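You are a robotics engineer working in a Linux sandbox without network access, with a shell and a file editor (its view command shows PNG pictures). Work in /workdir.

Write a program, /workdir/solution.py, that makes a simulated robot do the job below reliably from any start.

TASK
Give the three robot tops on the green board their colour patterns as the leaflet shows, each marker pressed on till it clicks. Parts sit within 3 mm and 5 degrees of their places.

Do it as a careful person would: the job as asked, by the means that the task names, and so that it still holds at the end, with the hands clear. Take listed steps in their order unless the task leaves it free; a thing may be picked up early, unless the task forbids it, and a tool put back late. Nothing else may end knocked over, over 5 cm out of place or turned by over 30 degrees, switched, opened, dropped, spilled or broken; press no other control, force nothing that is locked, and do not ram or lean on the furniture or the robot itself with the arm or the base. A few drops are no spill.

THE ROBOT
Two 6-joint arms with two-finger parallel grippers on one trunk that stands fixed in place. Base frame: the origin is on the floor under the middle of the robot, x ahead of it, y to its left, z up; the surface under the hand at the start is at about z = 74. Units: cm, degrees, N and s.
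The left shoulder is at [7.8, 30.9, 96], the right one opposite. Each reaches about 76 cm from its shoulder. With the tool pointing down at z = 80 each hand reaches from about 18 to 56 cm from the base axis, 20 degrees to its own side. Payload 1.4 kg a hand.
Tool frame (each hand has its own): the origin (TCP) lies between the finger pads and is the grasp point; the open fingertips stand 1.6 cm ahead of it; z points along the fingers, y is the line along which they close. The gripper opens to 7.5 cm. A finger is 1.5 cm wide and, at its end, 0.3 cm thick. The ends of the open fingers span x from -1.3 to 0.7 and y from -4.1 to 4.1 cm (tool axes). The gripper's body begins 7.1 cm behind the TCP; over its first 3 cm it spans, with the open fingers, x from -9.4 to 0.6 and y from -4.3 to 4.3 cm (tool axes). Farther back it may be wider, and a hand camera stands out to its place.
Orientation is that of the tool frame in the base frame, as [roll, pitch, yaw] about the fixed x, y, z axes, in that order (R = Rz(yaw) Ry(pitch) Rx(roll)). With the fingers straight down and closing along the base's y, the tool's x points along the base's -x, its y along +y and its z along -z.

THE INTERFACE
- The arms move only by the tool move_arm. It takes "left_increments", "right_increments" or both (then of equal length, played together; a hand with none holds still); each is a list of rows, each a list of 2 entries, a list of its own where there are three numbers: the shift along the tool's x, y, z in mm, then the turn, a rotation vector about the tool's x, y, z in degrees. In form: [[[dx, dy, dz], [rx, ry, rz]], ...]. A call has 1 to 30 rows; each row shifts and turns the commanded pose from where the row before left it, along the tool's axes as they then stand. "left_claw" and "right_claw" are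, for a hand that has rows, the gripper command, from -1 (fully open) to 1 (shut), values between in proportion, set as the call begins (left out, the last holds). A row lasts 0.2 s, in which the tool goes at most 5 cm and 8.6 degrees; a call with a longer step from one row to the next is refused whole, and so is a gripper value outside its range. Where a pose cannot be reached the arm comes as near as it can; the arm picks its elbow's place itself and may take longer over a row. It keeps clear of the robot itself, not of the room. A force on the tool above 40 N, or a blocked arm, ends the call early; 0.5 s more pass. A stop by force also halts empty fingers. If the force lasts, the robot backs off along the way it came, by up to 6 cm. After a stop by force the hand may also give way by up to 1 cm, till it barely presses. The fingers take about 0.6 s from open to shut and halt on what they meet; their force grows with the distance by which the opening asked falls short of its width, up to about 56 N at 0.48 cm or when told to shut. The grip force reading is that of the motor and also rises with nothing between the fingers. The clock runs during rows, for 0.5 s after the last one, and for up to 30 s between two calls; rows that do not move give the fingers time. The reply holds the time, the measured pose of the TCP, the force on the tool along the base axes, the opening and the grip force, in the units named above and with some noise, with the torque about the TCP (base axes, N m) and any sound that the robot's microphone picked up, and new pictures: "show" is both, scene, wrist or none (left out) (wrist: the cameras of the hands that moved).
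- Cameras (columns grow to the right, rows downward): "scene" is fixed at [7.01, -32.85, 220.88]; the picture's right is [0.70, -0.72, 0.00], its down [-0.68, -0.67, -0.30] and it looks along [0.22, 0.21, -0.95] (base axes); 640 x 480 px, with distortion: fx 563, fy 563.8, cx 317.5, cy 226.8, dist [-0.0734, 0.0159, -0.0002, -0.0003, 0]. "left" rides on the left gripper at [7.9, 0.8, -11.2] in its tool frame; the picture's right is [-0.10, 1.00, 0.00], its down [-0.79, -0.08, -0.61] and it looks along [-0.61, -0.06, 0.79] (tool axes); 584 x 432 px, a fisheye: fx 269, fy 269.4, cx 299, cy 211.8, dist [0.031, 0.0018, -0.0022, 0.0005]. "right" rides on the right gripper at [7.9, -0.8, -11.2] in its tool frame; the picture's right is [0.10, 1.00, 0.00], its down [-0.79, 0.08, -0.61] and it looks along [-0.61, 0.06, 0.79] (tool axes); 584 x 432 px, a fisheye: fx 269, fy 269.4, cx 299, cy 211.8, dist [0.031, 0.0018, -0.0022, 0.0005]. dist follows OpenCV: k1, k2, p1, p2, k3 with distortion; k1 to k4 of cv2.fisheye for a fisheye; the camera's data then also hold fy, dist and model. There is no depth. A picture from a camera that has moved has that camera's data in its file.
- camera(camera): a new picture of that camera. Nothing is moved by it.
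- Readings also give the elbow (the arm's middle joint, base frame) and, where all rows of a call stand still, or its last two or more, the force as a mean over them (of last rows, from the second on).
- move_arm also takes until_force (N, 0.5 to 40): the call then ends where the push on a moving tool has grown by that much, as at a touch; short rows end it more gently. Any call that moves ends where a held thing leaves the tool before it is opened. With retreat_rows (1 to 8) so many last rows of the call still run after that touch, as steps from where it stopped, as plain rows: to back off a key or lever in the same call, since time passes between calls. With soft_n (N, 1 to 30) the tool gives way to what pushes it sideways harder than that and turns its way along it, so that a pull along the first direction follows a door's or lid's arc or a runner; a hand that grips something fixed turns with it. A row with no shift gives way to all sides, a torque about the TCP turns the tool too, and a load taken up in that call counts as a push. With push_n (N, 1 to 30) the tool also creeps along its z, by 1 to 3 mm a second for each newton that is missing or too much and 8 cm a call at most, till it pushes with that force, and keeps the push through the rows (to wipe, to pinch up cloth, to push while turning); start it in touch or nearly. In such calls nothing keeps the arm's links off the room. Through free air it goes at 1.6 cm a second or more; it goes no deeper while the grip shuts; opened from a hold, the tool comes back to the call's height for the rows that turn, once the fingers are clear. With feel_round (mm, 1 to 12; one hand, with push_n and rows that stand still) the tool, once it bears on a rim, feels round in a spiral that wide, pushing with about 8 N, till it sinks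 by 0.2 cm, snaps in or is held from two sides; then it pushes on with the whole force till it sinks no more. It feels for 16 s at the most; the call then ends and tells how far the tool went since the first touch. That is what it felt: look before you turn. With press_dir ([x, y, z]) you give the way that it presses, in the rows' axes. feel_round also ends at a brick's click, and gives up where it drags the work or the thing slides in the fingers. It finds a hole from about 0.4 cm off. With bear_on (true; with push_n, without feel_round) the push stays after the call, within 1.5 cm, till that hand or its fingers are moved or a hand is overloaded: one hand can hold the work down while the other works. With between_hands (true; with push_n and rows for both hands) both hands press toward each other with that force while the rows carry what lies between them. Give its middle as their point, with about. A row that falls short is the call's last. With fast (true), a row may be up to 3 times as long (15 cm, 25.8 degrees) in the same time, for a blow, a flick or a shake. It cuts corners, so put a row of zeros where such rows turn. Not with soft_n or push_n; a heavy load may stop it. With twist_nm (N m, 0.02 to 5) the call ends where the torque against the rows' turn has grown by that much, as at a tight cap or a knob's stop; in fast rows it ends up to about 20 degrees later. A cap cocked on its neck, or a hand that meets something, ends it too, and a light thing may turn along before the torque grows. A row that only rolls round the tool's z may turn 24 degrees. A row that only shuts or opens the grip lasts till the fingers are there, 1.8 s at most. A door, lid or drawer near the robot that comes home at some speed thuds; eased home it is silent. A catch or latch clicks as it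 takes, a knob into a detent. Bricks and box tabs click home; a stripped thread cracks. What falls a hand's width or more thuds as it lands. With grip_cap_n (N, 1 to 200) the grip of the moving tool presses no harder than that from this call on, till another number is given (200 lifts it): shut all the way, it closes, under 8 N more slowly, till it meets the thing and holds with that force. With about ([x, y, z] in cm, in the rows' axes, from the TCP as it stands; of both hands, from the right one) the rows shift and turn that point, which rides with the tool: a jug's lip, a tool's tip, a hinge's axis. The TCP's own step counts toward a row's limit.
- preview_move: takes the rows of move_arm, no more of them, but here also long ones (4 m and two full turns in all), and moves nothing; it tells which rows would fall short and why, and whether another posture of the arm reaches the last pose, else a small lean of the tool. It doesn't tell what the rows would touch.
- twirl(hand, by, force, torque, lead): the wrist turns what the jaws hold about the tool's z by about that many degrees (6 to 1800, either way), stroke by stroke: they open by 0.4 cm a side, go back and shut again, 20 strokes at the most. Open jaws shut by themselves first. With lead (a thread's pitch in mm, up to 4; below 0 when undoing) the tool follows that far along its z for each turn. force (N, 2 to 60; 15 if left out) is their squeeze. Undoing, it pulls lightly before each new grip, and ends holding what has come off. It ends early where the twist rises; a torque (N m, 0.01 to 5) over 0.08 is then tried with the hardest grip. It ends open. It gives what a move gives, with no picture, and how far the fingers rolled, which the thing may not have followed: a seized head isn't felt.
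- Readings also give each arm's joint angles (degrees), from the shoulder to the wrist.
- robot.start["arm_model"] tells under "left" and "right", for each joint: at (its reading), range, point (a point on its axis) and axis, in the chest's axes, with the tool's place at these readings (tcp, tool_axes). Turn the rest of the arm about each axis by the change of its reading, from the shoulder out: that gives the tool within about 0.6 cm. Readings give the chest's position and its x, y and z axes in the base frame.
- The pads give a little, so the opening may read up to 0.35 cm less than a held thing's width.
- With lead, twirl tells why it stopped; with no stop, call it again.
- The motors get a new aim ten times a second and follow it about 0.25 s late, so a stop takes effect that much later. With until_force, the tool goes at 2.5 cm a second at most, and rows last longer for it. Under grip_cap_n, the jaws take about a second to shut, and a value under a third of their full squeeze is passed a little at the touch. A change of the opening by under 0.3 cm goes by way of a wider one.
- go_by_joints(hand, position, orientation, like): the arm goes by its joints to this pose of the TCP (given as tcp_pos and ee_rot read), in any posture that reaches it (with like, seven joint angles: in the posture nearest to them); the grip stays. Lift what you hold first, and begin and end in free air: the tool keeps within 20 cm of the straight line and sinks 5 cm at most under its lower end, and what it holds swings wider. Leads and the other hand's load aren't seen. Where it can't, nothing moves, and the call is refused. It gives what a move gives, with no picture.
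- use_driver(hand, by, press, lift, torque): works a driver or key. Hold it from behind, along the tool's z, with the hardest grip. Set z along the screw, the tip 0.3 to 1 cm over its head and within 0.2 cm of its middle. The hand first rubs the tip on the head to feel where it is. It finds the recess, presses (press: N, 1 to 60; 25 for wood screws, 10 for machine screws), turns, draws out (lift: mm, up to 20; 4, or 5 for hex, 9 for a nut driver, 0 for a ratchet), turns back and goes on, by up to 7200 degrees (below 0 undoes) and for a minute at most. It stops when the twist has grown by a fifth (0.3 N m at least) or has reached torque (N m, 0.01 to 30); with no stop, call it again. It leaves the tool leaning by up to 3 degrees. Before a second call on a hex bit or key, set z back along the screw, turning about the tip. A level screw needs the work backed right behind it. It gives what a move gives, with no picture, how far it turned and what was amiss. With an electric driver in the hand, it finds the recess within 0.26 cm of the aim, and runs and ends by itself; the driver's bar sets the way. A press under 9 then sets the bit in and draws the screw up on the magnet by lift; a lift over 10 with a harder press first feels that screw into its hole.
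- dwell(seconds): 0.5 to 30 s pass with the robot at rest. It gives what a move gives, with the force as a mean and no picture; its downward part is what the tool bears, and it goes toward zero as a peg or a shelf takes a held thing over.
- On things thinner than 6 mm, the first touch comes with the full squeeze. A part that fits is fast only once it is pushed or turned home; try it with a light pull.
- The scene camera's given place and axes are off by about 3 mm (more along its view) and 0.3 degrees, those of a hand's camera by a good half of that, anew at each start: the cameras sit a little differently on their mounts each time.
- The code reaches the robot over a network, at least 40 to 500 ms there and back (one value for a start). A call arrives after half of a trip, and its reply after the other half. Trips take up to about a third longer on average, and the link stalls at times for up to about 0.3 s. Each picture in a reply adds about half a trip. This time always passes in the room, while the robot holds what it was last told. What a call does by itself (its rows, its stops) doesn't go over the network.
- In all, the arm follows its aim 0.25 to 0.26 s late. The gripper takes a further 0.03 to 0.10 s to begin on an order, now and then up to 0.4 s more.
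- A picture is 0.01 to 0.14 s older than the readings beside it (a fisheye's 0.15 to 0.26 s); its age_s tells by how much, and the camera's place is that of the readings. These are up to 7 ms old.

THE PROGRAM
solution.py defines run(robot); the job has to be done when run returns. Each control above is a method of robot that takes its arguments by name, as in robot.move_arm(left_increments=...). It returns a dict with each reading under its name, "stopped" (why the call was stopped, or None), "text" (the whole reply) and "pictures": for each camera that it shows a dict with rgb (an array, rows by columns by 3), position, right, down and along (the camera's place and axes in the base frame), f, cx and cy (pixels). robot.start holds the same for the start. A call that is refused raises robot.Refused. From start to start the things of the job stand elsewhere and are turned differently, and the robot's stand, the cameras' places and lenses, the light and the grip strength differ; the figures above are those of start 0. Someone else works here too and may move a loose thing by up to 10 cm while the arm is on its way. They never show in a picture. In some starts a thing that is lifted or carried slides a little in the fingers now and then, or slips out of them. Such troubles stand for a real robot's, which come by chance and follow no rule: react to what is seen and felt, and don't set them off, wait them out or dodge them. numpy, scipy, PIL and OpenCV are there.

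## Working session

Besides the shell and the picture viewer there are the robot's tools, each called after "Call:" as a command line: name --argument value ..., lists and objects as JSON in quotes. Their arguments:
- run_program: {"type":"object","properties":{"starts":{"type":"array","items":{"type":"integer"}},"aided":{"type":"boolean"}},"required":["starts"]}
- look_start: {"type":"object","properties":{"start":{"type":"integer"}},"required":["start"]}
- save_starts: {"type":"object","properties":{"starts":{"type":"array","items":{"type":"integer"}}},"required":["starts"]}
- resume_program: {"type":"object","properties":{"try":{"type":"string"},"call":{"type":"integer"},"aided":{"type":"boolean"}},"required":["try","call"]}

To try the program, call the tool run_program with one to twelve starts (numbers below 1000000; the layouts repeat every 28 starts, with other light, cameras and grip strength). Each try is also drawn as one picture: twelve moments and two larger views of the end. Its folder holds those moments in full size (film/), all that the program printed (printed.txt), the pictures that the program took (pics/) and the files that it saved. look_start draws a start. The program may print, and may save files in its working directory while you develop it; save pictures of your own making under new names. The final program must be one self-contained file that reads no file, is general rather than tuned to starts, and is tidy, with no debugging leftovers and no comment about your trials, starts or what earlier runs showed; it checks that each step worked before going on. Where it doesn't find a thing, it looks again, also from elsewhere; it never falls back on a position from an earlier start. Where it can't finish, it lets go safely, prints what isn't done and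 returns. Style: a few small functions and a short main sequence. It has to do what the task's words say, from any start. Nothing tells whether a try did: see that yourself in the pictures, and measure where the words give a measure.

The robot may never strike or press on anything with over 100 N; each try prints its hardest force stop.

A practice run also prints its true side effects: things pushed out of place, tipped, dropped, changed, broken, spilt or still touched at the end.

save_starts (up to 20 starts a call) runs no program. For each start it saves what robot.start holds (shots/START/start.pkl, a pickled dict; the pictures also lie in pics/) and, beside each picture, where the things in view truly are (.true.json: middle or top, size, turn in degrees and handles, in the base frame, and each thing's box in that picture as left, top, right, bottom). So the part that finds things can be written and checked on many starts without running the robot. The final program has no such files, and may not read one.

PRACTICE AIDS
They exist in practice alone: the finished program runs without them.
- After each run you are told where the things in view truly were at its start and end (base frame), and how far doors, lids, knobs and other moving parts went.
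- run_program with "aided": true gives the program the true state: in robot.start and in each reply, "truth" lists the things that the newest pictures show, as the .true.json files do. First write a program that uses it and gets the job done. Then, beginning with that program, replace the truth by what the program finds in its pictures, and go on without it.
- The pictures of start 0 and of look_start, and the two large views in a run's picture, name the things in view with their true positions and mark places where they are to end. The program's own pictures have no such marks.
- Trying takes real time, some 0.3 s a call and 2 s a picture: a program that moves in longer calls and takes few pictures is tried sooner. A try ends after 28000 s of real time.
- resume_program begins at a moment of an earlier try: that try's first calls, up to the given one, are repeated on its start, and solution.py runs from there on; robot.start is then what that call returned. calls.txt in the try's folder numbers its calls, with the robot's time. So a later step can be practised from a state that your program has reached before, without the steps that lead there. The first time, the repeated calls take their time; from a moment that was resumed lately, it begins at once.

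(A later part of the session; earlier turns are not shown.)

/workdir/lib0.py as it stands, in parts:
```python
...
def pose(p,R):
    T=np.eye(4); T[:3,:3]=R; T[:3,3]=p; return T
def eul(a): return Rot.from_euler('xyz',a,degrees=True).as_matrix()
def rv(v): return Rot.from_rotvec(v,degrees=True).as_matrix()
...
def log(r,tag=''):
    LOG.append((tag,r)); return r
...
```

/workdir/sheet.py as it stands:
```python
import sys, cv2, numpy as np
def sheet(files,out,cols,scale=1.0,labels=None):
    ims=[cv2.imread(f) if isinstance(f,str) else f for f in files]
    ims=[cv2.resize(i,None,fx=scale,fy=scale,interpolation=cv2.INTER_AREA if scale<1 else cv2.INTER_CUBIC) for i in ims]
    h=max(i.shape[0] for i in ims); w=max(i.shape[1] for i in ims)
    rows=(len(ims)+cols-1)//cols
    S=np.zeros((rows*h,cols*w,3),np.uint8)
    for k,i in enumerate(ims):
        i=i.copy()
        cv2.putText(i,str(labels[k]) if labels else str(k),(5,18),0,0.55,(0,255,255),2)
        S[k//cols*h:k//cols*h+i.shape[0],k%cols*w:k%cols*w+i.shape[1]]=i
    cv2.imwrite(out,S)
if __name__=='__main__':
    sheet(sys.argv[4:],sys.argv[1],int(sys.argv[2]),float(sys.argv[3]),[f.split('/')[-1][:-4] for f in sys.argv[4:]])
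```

View /workdir/tmp/a.png

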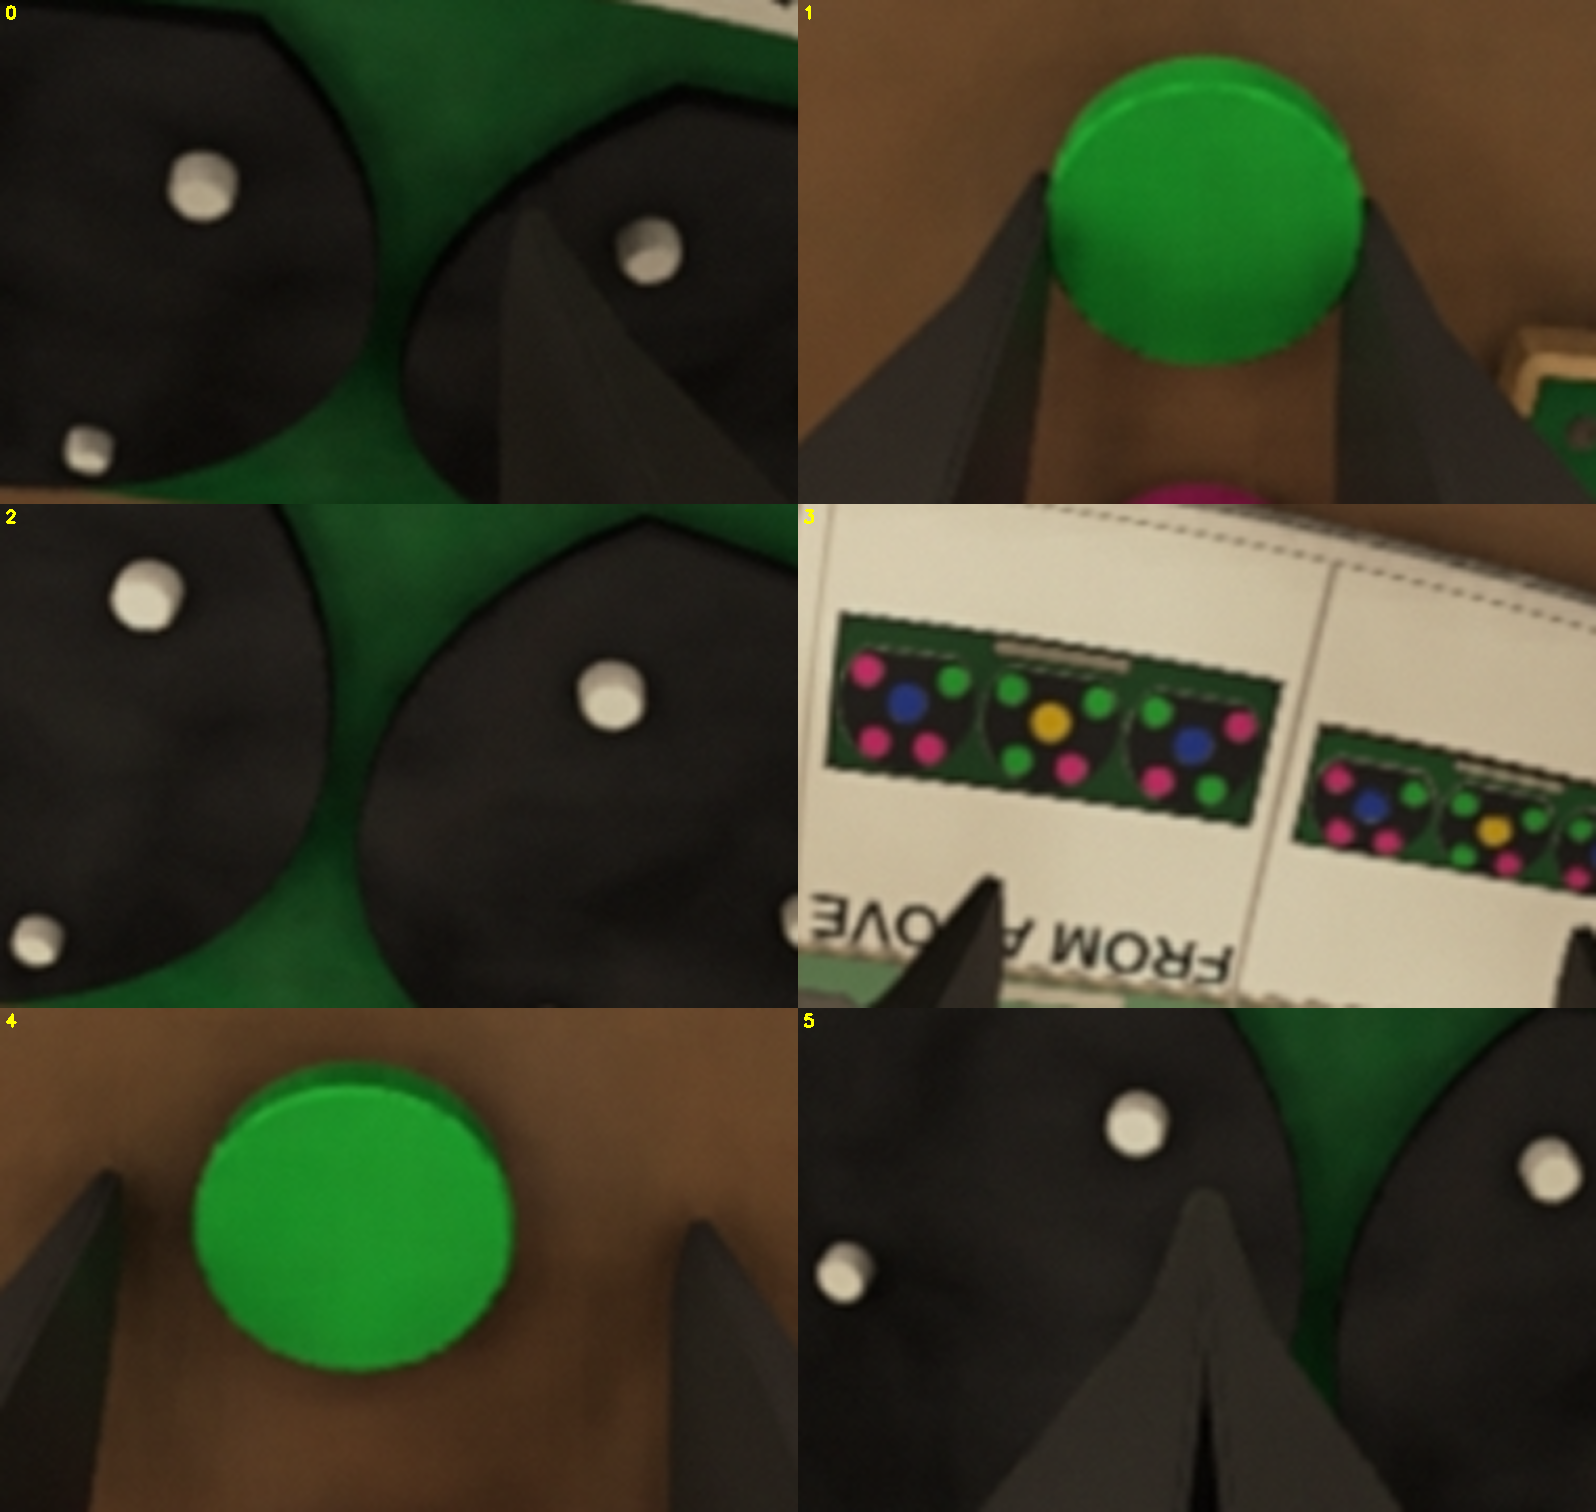

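View /workdir/runs/004_start0/film.png

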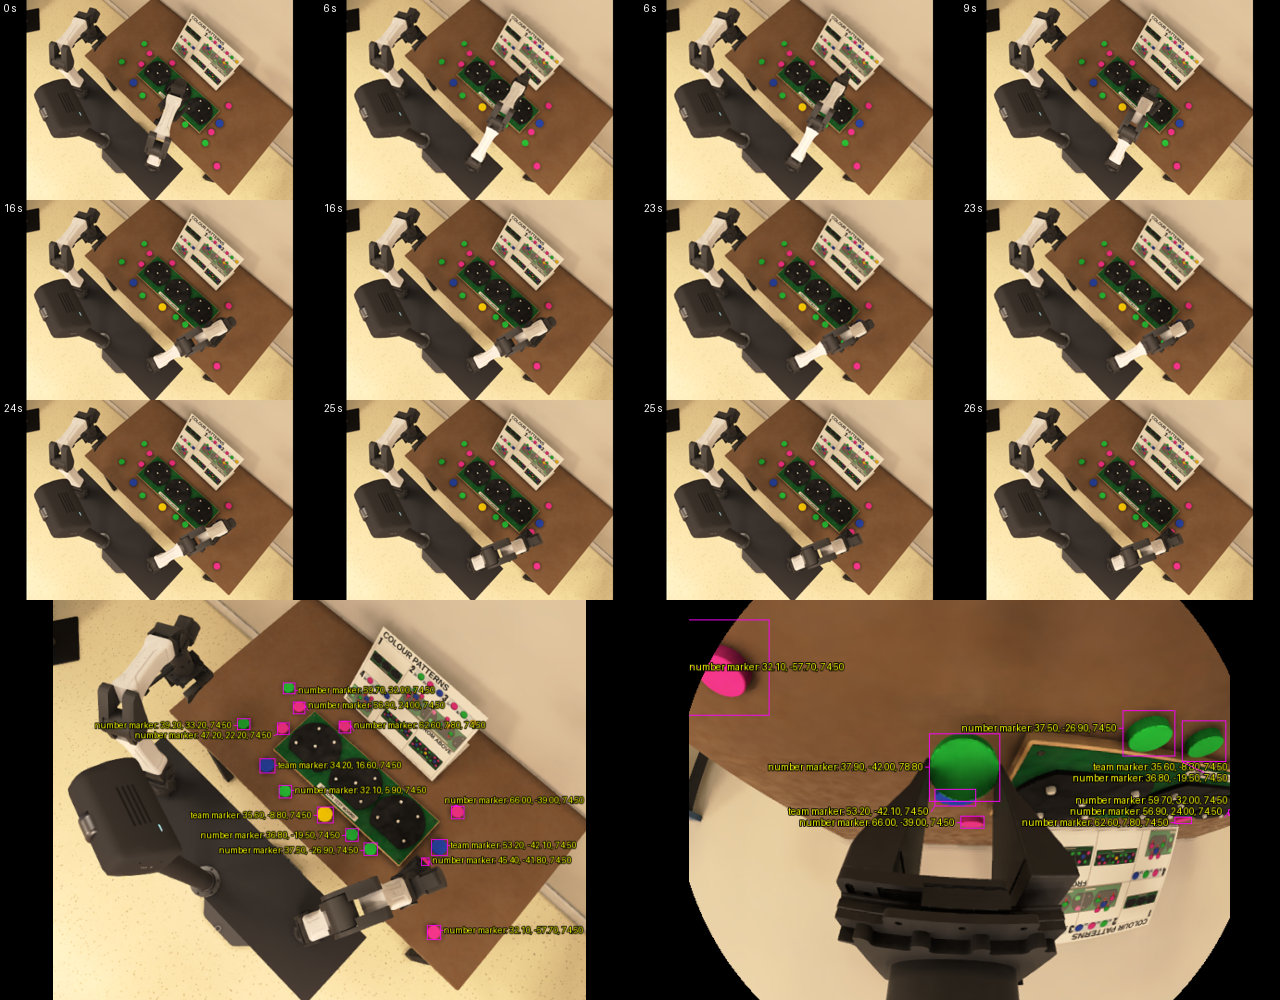

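```bash
cd /workdir; cat > an2.py <<'E'
import pickle,numpy as np
from lib0 import *
s=pickle.load(open('shots/0/start.pkl','rb'))
for h in ('left','right'):
    m=s['arm_model'][h]
    P=np.array(m['point']); A=np.array(m['axis']); at=np.array(m['at'])
    def fk(q):
        T=np.eye(4); pts=[];ax=[]
        for p,a,d in zip(P,A,q-at):
            pts.append(T[:3,:3]@p+T[:3,3]); ax.append(T[:3,:3]@a)
            R=rv(a*d); T=T@pose(p-R@p,R)
        return T@pose(m['tcp'],np.array(m['tool_axes']).T),np.array(pts),np.array(ax)
    for q in ([0,0,0,90,0,90,0],[0,90,0,175,0,90,0],[0,0,0,0,0,90,0]):
        T,pts,ax=fk(np.array(q,float)); print(h,q); print(np.c_[pts,ax]); print(T)
L=pickle.load(open('runs/004_start0/log.pkl','rb'))
for tag,r in L:
    T=fk(np.array(r['right_joint angles']))[0]; print(tag,T[:3,3]+[0,0,96]-r['right_tcp_pos'],Rot.from_matrix(T[:3,:3]@eul(r['right_ee_rot']).T).as_rotvec(degrees=True))
E
python an2.py
```

```text
left [0, 0, 0, 90, 0, 90, 0]
[[ 6.   30.   -4.09  0.    0.   -1.  ]
 [ 8.   30.    0.    0.    1.    0.  ]
 [ 8.   30.    0.    0.    0.    0.  ]
 [ 8.   30.   26.4   0.    1.   -0.  ]
 [32.5  29.99 32.4   0.    1.   -0.  ]
 [39.9  30.   36.35 -0.   -0.    1.  ]
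 [43.43 30.   32.4  -1.    0.   -0.  ]]
[[ 0.    0.    1.   56.53]
 [-0.    1.   -0.   30.  ]
 [-1.    0.    0.   28.  ]
 [ 0.    0.    0.    1.  ]]
left [0, 90, 0, 175, 0, 90, 0]
[[  6.    30.    -4.09   0.     0.    -1.  ]
 [  8.    30.     0.     0.     1.     0.  ]
 [  8.    30.     0.     0.     0.     0.  ]
 [ 34.4   29.99  -0.01   0.     1.     0.  ]
 [ 10.52  29.99  -8.12   0.     1.     0.  ]
 [  3.49  30.   -12.7    0.09  -0.    -1.  ]
 [ -0.37  30.    -9.07   1.    -0.     0.09]]
[[ -0.09   0.    -1.   -13.8 ]
 [ -0.     1.     0.    30.  ]
 [  1.    -0.    -0.09  -5.83]
 [  0.     0.     0.     1.  ]]
left [0, 0, 0, 0, 0, 90, 0]
[[ 6.   30.   -4.09  0.    0.   -1.  ]
 [ 8.   30.    0.    0.    1.    0.  ]
 [ 8.   30.    0.    0.    0.    0.  ]
 [ 8.   30.   26.4   0.    1.   -0.  ]
 [ 2.   29.99 50.89  0.    1.   -0.  ]
 [-1.95 30.   58.29 -1.    0.   -0.  ]
 [ 2.   30.   61.82  0.   -0.   -1.  ]]
[[ 1.    0.   -0.    6.4 ]
 [-0.    1.    0.   30.  ]
 [ 0.   -0.    1.   74.92]
 [ 0.    0.    0.    1.  ]]
right [0, 0, 0, 90, 0, 90, 0]
[[  6.   -30.    -4.09   0.     0.     1.  ]
 [  8.   -30.    -0.    -0.     1.     0.  ]
 [  8.   -30.    -0.     0.     0.     0.  ]
 [  8.   -30.    26.4   -0.     1.    -0.  ]
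 [ 32.5  -30.    32.39  -0.     1.     0.  ]
 [ 39.9  -30.    36.35   0.     0.    -1.  ]
 [ 43.42 -30.    32.39   1.     0.     0.  ]]
[[  0.    -0.     1.    56.53]
 [  0.     1.     0.   -29.99]
 [ -1.     0.     0.    28.  ]
 [  0.     0.     0.     1.  ]]
right [0, 90, 0, 175, 0, 90, 0]
[[  6.   -30.    -4.09   0.     0.     1.  ]
 [  8.   -30.    -0.    -0.     1.     0.  ]
 [  8.   -30.    -0.     0.     0.     0.  ]
 [ 34.4  -30.    -0.    -0.     1.    -0.  ]
 [ 10.52 -30.    -8.11  -0.     1.     0.  ]
 [  3.49 -30.   -12.69  -0.09  -0.     1.  ]
 [ -0.36 -30.    -9.06  -1.     0.    -0.09]]
[[ -0.09   0.    -1.   -13.8 ]
 [  0.     1.     0.   -30.  ]
 [  1.    -0.    -0.09  -5.82]
 [  0.     0.     0.     1.  ]]
right [0, 0, 0, 0, 0, 90, 0]
[[  6.   -30.    -4.09   0.     0.     1.  ]
 [  8.   -30.    -0.    -0.     1.     0.  ]
 [  8.   -30.    -0.     0.     0.     0.  ]
 [  8.   -30.    26.4   -0.     1.    -0.  ]
 [  2.01 -30.    50.9   -0.     1.    -0.  ]
 [ -1.95 -30.    58.3    1.     0.     0.  ]
 [  2.01 -30.    61.82  -0.     0.     1.  ]]
[[  1.    -0.    -0.     6.4 ]
 [  0.     1.     0.   -30.  ]
 [  0.    -0.     1.    74.93]
 [  0.     0.     0.     1.  ]]
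start [-0.01 -0.01 -0.02] [-0.08  0.02 -0.  ]
a [-0.06  0.04 -0.05] [-0.    0.15 -0.01]
b [ 0.01 -0.04  0.  ] [-0.   -0.05 -0.01]
c [0.03 0.01 0.03] [ 0.02 -0.02 -0.1 ]
c shut [0.06 0.   0.02] [-0.01 -0.12 -0.  ]
c half [-0.03  0.06 -0.01] [ 0.02 -0.    0.1 ]
d [ 0.06 -0.    0.04] [ 0.02 -0.11 -0.08]
e [0.01 0.01 0.03] [ 0.04 -0.01 -0.01]
f [-0.02  0.04  0.  ] [-0.05 -0.02  0.01]
g [0.01 0.02 0.01] [ 0.05 -0.01 -0.  ]
h [0.02 0.01 0.02] [ 0.07 -0.08  0.  ]
i [-0.02 -0.02  0.02] [-0.02  0.   -0.1 ]
touch [-0.02 -0.   -0.01] [ 0.02 -0.01 -0.  ]
grip [0.04 0.01 0.03] [-0.02 -0.04 -0.  ]
lift [-0.03  0.01 -0.02] [-0.04  0.02 -0.  ]
tilt [ 0.01  0.03 -0.04] [ 0.07 -0.02  0.06]
```

```bash
cd /workdir; cat > vis0.py <<'E'
from lib0 import *
from scipy.optimize import least_squares
class View:
    def __init__(s,pic):
        s.rgb=pic['rgb']; s.K=np.array([[pic['f'],0,pic['cx']],[0,pic['fy'],pic['cy']],[0,0,1.]]); s.dist=np.array(pic['dist'],float)
        s.fish=pic['model']=='fisheye'
        s.T=pose(pic['position'],Rot.from_matrix(np.c_[pic['right'],pic['down'],pic['along']]).as_matrix())
    def rays(s,px):
        px=np.asarray(px,float).reshape(-1,2)
        if s.fish:
            m=(px-s.K[:2,2])/np.diag(s.K)[:2]; d=np.maximum(np.linalg.norm(m,axis=1),1e-9); t=d.copy()
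            for _ in range(6): t=d/np.polyval([*s.dist[::-1],1],t*t)
            return np.c_[m*(np.sin(t)/d)[:,None],np.cos(t)]
        m=cv2.undistortPoints(px[:,None],s.K,s.dist)[:,0]; v=np.c_[m,np.ones(len(m))]
        return v/np.linalg.norm(v,axis=1)[:,None]
    def pixels(s,P,T=None):
        T=s.T if T is None else T
        c=(np.asarray(P,float).reshape(-1,3)-T[:3,3])@T[:3,:3]
        if s.fish:
            r=np.maximum(np.hypot(c[:,0],c[:,1]),1e-9); t=np.arctan2(r,c[:,2])
            return c[:,:2]*(t*np.polyval([*s.dist[::-1],1],t*t)/r)[:,None]*np.diag(s.K)[:2]+s.K[:2,2]
        return cv2.projectPoints(c,np.zeros(3),np.zeros(3),s.K,s.dist)[0][:,0]
E
cat > an3.py <<'E'
from vis0 import *
L=pickle.load(open('runs/004_start0/log.pkl','rb'))
im=L[3][1]['pictures']['right']['rgb']
def prof(im,p,q,n): 
    for t in np.linspace(0,1,n):
        u=np.round(np.array(p)*(1-t)+np.array(q)*t).astype(int); print(u,im[u[1],u[0]],end='; ')
    print('\n')
prof(im,(262,160),(262,186),27)
prof(im,(302,16),(302,30),15)
prof(im,(302,70),(302,100),31)
im=L[14][1]['pictures']['right']['rgb']
prof(im,(297,138),(297,158),21)
prof(im,(297,208),(297,222),15)
prof(im,(252,180),(266,180),15)
import glob
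from sheet import sheet
sheet([f'shots/{i}/pics/000_{"left" if i%2 else "right"}.png' for i in range(0,28)],'tmp/a.png',7,0.48,list(range(28)))
E
python an3.py
```

```text
[262 160] [29 26 23]; [262 161] [28 24 21]; [262 162] [27 24 21]; [262 163] [24 22 18]; [262 164] [24 20 16]; [262 165] [47 40 34]; [262 166] [96 86 75]; [262 167] [146 133 117]; [262 168] [166 152 132]; [262 169] [177 163 141]; [262 170] [196 184 160]; [262 171] [213 202 176]; [262 172] [217 208 181]; [262 173] [216 206 179]; [262 174] [214 205 177]; [262 175] [215 205 177]; [262 176] [216 207 179]; [262 177] [218 210 182]; [262 178] [214 207 181]; [262 179] [172 165 143]; [262 180] [104  97  81]; [262 181] [45 40 31]; [262 182] [25 22 16]; [262 183] [28 25 21]; [262 184] [29 25 22]; [262 185] [30 27 23]; [262 186] [30 27 23]; 

[302  16] [81 57 36]; [302  17] [79 56 35]; [302  18] [77 55 35]; [302  19] [75 53 34]; [302  20] [70 52 32]; [302  21] [60 53 26]; [302  22] [55 75 29]; [302  23] [ 54 115  42]; [302  24] [ 44 140  45]; [302  25] [ 36 150  44]; [302  26] [ 31 151  41]; [302  27] [ 33 153  43]; [302  28] [ 32 152  41]; [302  29] [ 31 151  41]; [302  30] [ 31 151  42]; 

[302  70] [ 34 156  44]; [302  71] [ 32 155  43]; [302  72] [ 32 156  43]; [302  73] [ 33 157  44]; [302  74] [ 37 157  49]; [302  75] [ 42 146  51]; [302  76] [25 97 27]; [302  77] [15 49  8]; [302  78] [20 27  6]; [302  79] [29 23 11]; [302  80] [33 24 14]; [302  81] [36 26 16]; [302  82] [37 27 17]; [302  83] [37 26 14]; [302  84] [43 28 10]; [302  85] [84 62 32]; [302  86] [144 112  70]; [302  87] [179 139  89]; [302  88] [188 146  93]; [302  89] [180 145  93]; [302  90] [134 117  69]; [302  91] [76 83 39]; [302  92] [39 68 26]; [302  93] [28 70 28]; [302  94] [26 72 31]; [302  95] [26 74 32]; [302  96] [24 73 30]; [302  97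] [24 73 30]; [302  98] [26 75 32]; [302  99] [24 73 31]; [302 100] [24 74 32]; 

[297 138] [81 57 33]; [297 139] [81 57 33]; [297 140] [81 56 33]; [297 141] [77 60 32]; [297 142] [67 69 29]; [297 143] [62 98 36]; [297 144] [ 52 126  43]; [297 145] [ 36 134  39]; [297 146] [ 29 137  37]; [297 147] [ 28 138  38]; [297 148] [ 28 140  38]; [297 149] [ 27 142  38]; [297 150] [ 30 146  41]; [297 151] [ 27 142  39]; [297 152] [ 25 137  36]; [297 153] [ 25 135  35]; [297 154] [ 28 136  38]; [297 155] [ 26 135  36]; [297 156] [ 26 135  37]; [297 157] [ 26 134  36]; [297 158] [ 26 132  35]; 

[297 208] [17 93 23]; [297 209] [18 94 24]; [297 210] [17 93 24]; [297 211] [18 93 24]; [297 212] [19 94 25]; [297 213] [18 93 23]; [297 214] [22 93 25]; [297 215] [30 87 26]; [297 216] [45 76 26]; [297 217] [62 64 27]; [297 218] [74 57 29]; [297 219] [80 54 31]; [297 220] [82 54 32]; [297 221] [85 56 33]; [297 222] [86 56 32]; 

[252 180] [39 33 25]; [253 180] [38 33 26]; [254 180] [40 35 28]; [255 180] [37 34 27]; [256 180] [34 33 25]; [257 180] [31 32 22]; [258 180] [29 40 21]; [259 180] [24 56 21]; [260 180] [23 78 24]; [261 180] [24 96 29]; [262 180] [ 21 102  28]; [263 180] [ 20 105  29]; [264 180] [ 19 106  29]; [265 180] [ 19 107  29]; [266 180] [ 21 111  30]; 
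```

View /workdir/tmp/a.png

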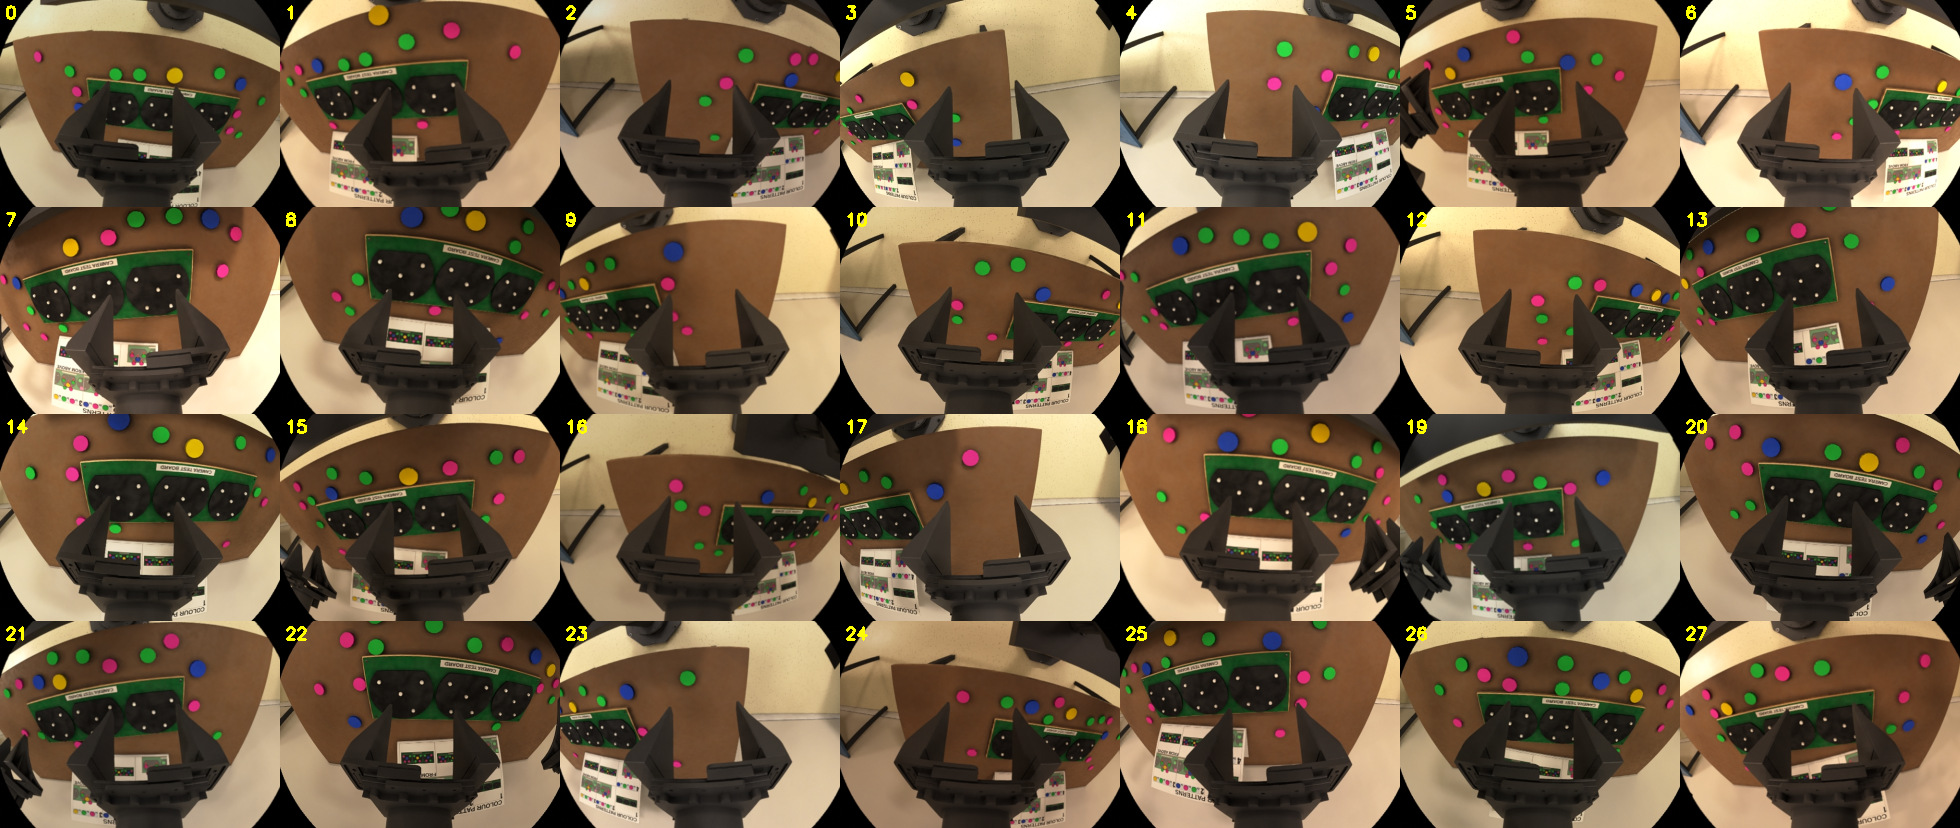

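```bash
cd /workdir; cat > an4.py <<'E'
from vis0 import *
import json
st={k:[] for k in 'gpBYb'}
for i in range(28):
    s=pickle.load(open(f'shots/{i}/start.pkl','rb'))
    line=''
    for cam in ('scene','left','right'):
        im=s['pictures'][cam]['rgb']; f=cv2.blur(im.astype(np.float32),(3,3))
        mk=np.zeros(im.shape[:2],bool); gs=[]
        for t in json.load(open(f'shots/{i}/pics/000_{cam}.true.json'))['things']:
            if t['name']=='leaflet' or 'box' not in t: continue
            b=t['box']; u=(b[0]+b[2])//2; v=(b[1]+b[3])//2
            mk[max(b[1]-2,0):b[3]+2,max(b[0]-2,0):b[2]+2]=1
            if not(3<=u<im.shape[1]-3 and 3<=v<im.shape[0]-3): continue
            if im[v-2:v+3,u-2:u+3].reshape(-1,3).std(0).max()>8: continue
            r,g,bl=f[v,u]
            if max(r,g,bl)-min(r,g,bl)<40: continue
            c='g' if g>r and g>bl else 'B' if bl>r and bl>g else 'p' if bl>g else 'Y' if t['name']=='team marker' else None
            if c: st[c].append(f[v,u])
            if c=='g': gs.append(f[v,u])
        m=(f[...,1]>1.3*f[...,0])&(f[...,1]>1.3*f[...,2])&~mk&(f[...,1]>25)
        m=cv2.erode(m.astype(np.uint8),np.ones((3,3)))>0
        if m.sum()>20 and gs:
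            b=np.median(f[m],0); g=np.median(gs,0); st['b'].append(b)
            pur=lambda c:2*c[...,1]/(c[...,0]+c[...,2])
            line+=f"{cam[0]} g{g.astype(int)} {pur(g):.1f} b{b.astype(int)} {pur(b):.1f} | "
    if i%2==0 or i==19: print(i,line)
for k,v in st.items():
    v=np.array(v); h=cv2.cvtColor(v[None]/255,cv2.COLOR_RGB2HSV)[0]
    print(k,len(v),'hsv min',h.min(0),'med',np.median(h,0),'max',h.max(0))
E
python an4.py
```

```text
0 s g[ 38 179  48] 4.1 b[25 74 29] 2.7 | l g[ 38 179  48] 4.1 b[29 79 32] 2.5 | r g[ 34 163  45] 4.1 b[23 70 28] 2.7 | 
2 s g[ 38 174  51] 3.9 b[23 66 28] 2.6 | l g[ 24 123  34] 4.2 b[15 50 20] 2.8 | r g[ 32 148  42] 3.9 b[19 56 23] 2.7 | 
4 s g[ 38 182  55] 3.9 b[25 76 32] 2.7 | l g[ 44 202  60] 3.9 b[30 92 39] 2.6 | r g[ 38 184  56] 3.9 b[27 81 35] 2.6 | 
6 s g[ 42 188  55] 3.9 b[29 80 33] 2.6 | l g[ 48 199  57] 3.8 b[33 88 36] 2.5 | r g[ 50 209  60] 3.8 b[35 92 39] 2.5 | 
8 s g[ 26 118  29] 4.2 b[22 60 23] 2.6 | l g[ 27 127  32] 4.2 b[23 63 25] 2.6 | r g[ 29 134  34] 4.2 b[20 57 22] 2.7 | 
10 s g[ 36 154  40] 4.0 b[23 60 23] 2.6 | l g[ 40 173  48] 3.9 b[26 69 28] 2.5 | r g[ 35 159  42] 4.1 b[24 67 26] 2.6 | 
12 s g[ 37 158  41] 4.0 b[24 66 25] 2.7 | l g[ 36 166  45] 4.0 b[24 68 27] 2.6 | r g[ 35 157  40] 4.2 b[25 70 28] 2.6 | 
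14 s g[ 40 187  51] 4.1 b[29 81 33] 2.6 | l g[ 38 185  52] 4.1 b[28 83 35] 2.6 | r g[ 36 170  47] 4.1 b[25 74 30] 2.7 | 
16 s g[ 38 161  46] 3.8 b[25 64 26] 2.4 | l g[ 34 148  39] 4.0 b[26 74 30] 2.6 | r g[ 26 128  32] 4.3 b[19 57 21] 2.8 | 
18 s g[ 35 161  43] 4.1 b[22 63 25] 2.6 | l g[ 36 166  45] 4.1 b[25 73 29] 2.7 | r g[ 42 178  48] 3.9 b[30 79 32] 2.6 | 
19 s g[ 29 166  53] 4.0 b[22 75 36] 2.6 | l g[ 34 170  52] 3.9 b[24 71 32] 2.5 | r g[ 32 157  45] 4.0 b[23 69 30] 2.6 | 
20 s g[ 28 136  37] 4.2 b[20 61 25] 2.7 | l g[ 33 151  42] 4.0 b[23 67 28] 2.6 | r g[ 31 145  40] 4.1 b[21 64 26] 2.7 | 
22 s g[ 26 127  30] 4.5 b[20 60 22] 2.8 | l g[ 30 144  38] 4.2 b[21 62 24] 2.7 | r g[ 29 135  35] 4.2 b[20 60 24] 2.7 | 
24 s g[ 32 142  37] 4.1 b[20 58 22] 2.7 | l g[ 37 163  44] 4.0 b[23 62 25] 2.5 | r g[ 28 127  33] 4.1 b[19 53 20] 2.7 | 
26 s g[ 28 136  35] 4.3 b[19 57 22] 2.7 | l g[ 26 132  34] 4.3 b[18 55 21] 2.7 | r g[ 31 146  38] 4.2 b[21 62 25] 2.7 | 
g 357 hsv min [119.83   0.75   0.32] med [123.98   0.78   0.6 ] max [130.67   0.83   0.86]
p 320 hsv min [323.39   0.73   0.55] med [335.67   0.8    0.82] max [340.14   0.83   1.  ]
B 137 hsv min [225.73   0.7    0.32] med [227.34   0.75   0.52] max [229.96   0.81   0.78]
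Y 74 hsv min [41.15  0.97  0.48] med [45.23  1.    0.78] max [55.87  1.    1.  ]
b 84 hsv min [118.21   0.6    0.19] med [124.58   0.65   0.26] max [136.23   0.71   0.36]
```

```bash
cd /workdir; cat >> vis0.py <<'E'
from scipy.ndimage import map_coordinates
RADIUS={'green':2.0,'pink':2.0,'blue':2.5,'yellow':2.5}
HUES={'green':(100,150,0.0),'pink':(310,350,0.58),'blue':(212,245,0.52),'yellow':(34,65,0.85)}
CONTRAST={'green':(-1,1,-1),'pink':(1,-1.6,1),'blue':(-.5,-.5,1),'yellow':(.3,.7,-1.3)}
def colour_masks(rgb):
    f=cv2.GaussianBlur(rgb.astype(np.float32),(0,0),0.8)
    h,s,v=cv2.split(cv2.cvtColor(f,cv2.COLOR_RGB2HSV))
    M={c:(h>a)&(h<b)&(s>m)&(v>28) for c,(a,b,m) in HUES.items()}
    M['green']&=f[...,1]>1.62*(f[...,0]+f[...,2])+1
    return {c:cv2.morphologyEx(m.astype(np.uint8),cv2.MORPH_OPEN,np.ones((3,3))) for c,m in M.items()}
def outlines(view,colour,mask):
    score=cv2.GaussianBlur(view.rgb.astype(np.float32)@np.float32(CONTRAST[colour]),(0,0),0.6)
    out=[]
    for c in cv2.findContours(mask,cv2.RETR_EXTERNAL,cv2.CHAIN_APPROX_NONE)[0]:
        if cv2.contourArea(c)<25: continue
        p=c[:,0].astype(float); t=np.roll(p,-2,0)-np.roll(p,2,0)
        n=np.c_[-t[:,1],t[:,0]]/np.maximum(np.linalg.norm(t,axis=1),1e-6)[:,None]
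        k=np.arange(-3,4.01,.25); q=p[:,None]+k[None,:,None]*n[:,None]
        prof=map_coordinates(score,[q[...,1],q[...,0]],order=1,mode='nearest')
        g=prof[:,:-4]-prof[:,4:]; w=np.clip(g-0.5*g.max(1)[:,None],0,None)+1e-6
        e=p+n*((w@k[2:-2])/w.sum(1))[:,None]
        H,W=mask.shape
        out.append(e[(p[:,0]>2)&(p[:,0]<W-3)&(p[:,1]>2)&(p[:,1]<H-3)])
    return out
def miss(rays,c,n,r,h=1.0):
    """angle by which rays (from origin) pass outside cylinder"""
    dn=np.minimum(rays@n,-0.03); t=((c@n)+np.array([h/2,-h/2]))[:,None]/dn
    a=rays*t[0][:,None]; ab=rays*(t[1]-t[0])[:,None]
    flat=lambda v:v-np.outer(v@n,n)
    A=flat(a-c); AB=flat(ab)
    s=np.clip(-(A*AB).sum(1)/np.maximum((AB*AB).sum(1),1e-9),0,1)
    d=A+AB*s[:,None]; L=np.maximum(np.linalg.norm(d,axis=1),1e-9)
    du=(d*rays).sum(1)/L
    return (L-r)/np.sqrt(1+(du/dn)**2)/(t[0]+s*(t[1]-t[0]))
def fit_disc(view,px,n,r,guess=None):
    rays=view.rays(px); f=view.K[0,0]
    if guess is None:
        m=rays.mean(0); m/=np.linalg.norm(m)
        guess=m*r/np.sin(np.percentile(np.arccos(np.clip(rays@m,-1,1)),92))
    s=least_squares(lambda c:f*miss(rays,c,n,r),guess,loss='cauchy',f_scale=0.5)
    return s.x,np.mean(np.abs(s.fun)<0.8),np.median(np.abs(s.fun))
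def discs(view,up=None):
    n=view.T[2,:3] if up is None else up; out=[]
    for col,m in colour_masks(view.rgb).items():
        for e in outlines(view,col,m):
            if len(e)>=14: out.append((col,*fit_disc(view,e,n,RADIUS[col]),e))
    return out
def studs(view):
    g=view.rgb.astype(np.float32).mean(2); v=view.rgb.max(2).astype(np.float32)
    bg=cv2.morphologyEx(cv2.GaussianBlur(g,(0,0),1),cv2.MORPH_OPEN,np.ones((33,33)))
    lo=view.rgb.min(2).astype(np.float32)
    N,lab,st,cen=cv2.connectedComponentsWithStats(((lo>1.6*bg+22)&(lo>0.55*v)).astype(np.uint8))
    out=[]
    for k in range(1,N):
        x,y,w,h,a=st[k]
        if not(4<=a<=700 and a>0.5*w*h and max(w,h)<2.3*min(w,h)) or x<5 or y<5 or x+w+5>g.shape[1] or y+h+5>g.shape[0]: continue
        win=np.s_[y-5:y+h+5,x-5:x+w+5]; m=(lab[win]==k).astype(np.uint8)
        d=cv2.distanceTransform(1-m,cv2.DIST_L2,3); ring=(d>2.5)&(d<4.5); G=g[win]
        top=np.percentile(G[m>0],80); base=np.median(G[ring])
        if base>0.33*top or np.percentile(v[win][ring],70)>0.5*top: continue
        wgt=np.clip((G-base)/(top-base)*2.5-.4,0,1)*(d<2.5)
        yy,xx=np.mgrid[win]
        out.append((np.array([(wgt*xx).sum(),(wgt*yy).sum()])/wgt.sum(),np.sqrt(wgt.sum()/np.pi)))
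    return out
def draw(view,D,S):
    im=cv2.resize(view.rgb[...,::-1].copy(),None,fx=2,fy=2,interpolation=cv2.INTER_CUBIC)
    for col,c,q,r,e in D:
        for p in e: im[int(round(np.clip(2*p[1]+.5,0,im.shape[0]-1))),int(round(np.clip(2*p[0]+.5,0,im.shape[1]-1)))]=255
        u=view.pixels(c,np.eye(4))[0]*2
        cv2.putText(im,f'{q:.2f}/{r:.2f}',tuple(map(int,np.clip(u,-999,9999))),0,.5,(255,255,0),1)
    for p,r in S: cv2.circle(im,tuple(map(int,p*2+.5)),int(2*r+5),(0,0,255),1)
    return im
E
cat > an5.py <<'E'
from vis0 import *
from sheet import sheet
L=pickle.load(open('runs/004_start0/log.pkl','rb'))
ims=[]
for k in (1,3,6,14):
    v=View(L[k][1]['pictures']['right']); t=time.time(); D=discs(v); S=studs(v); print(time.time()-t)
    ims.append(draw(v,D,S))
sheet(ims,'tmp/a.png',2,0.8)
E
python an5.py
```

```text
0.5593664646148682
1.4361889362335205
1.1477937698364258
0.21158862113952637
```

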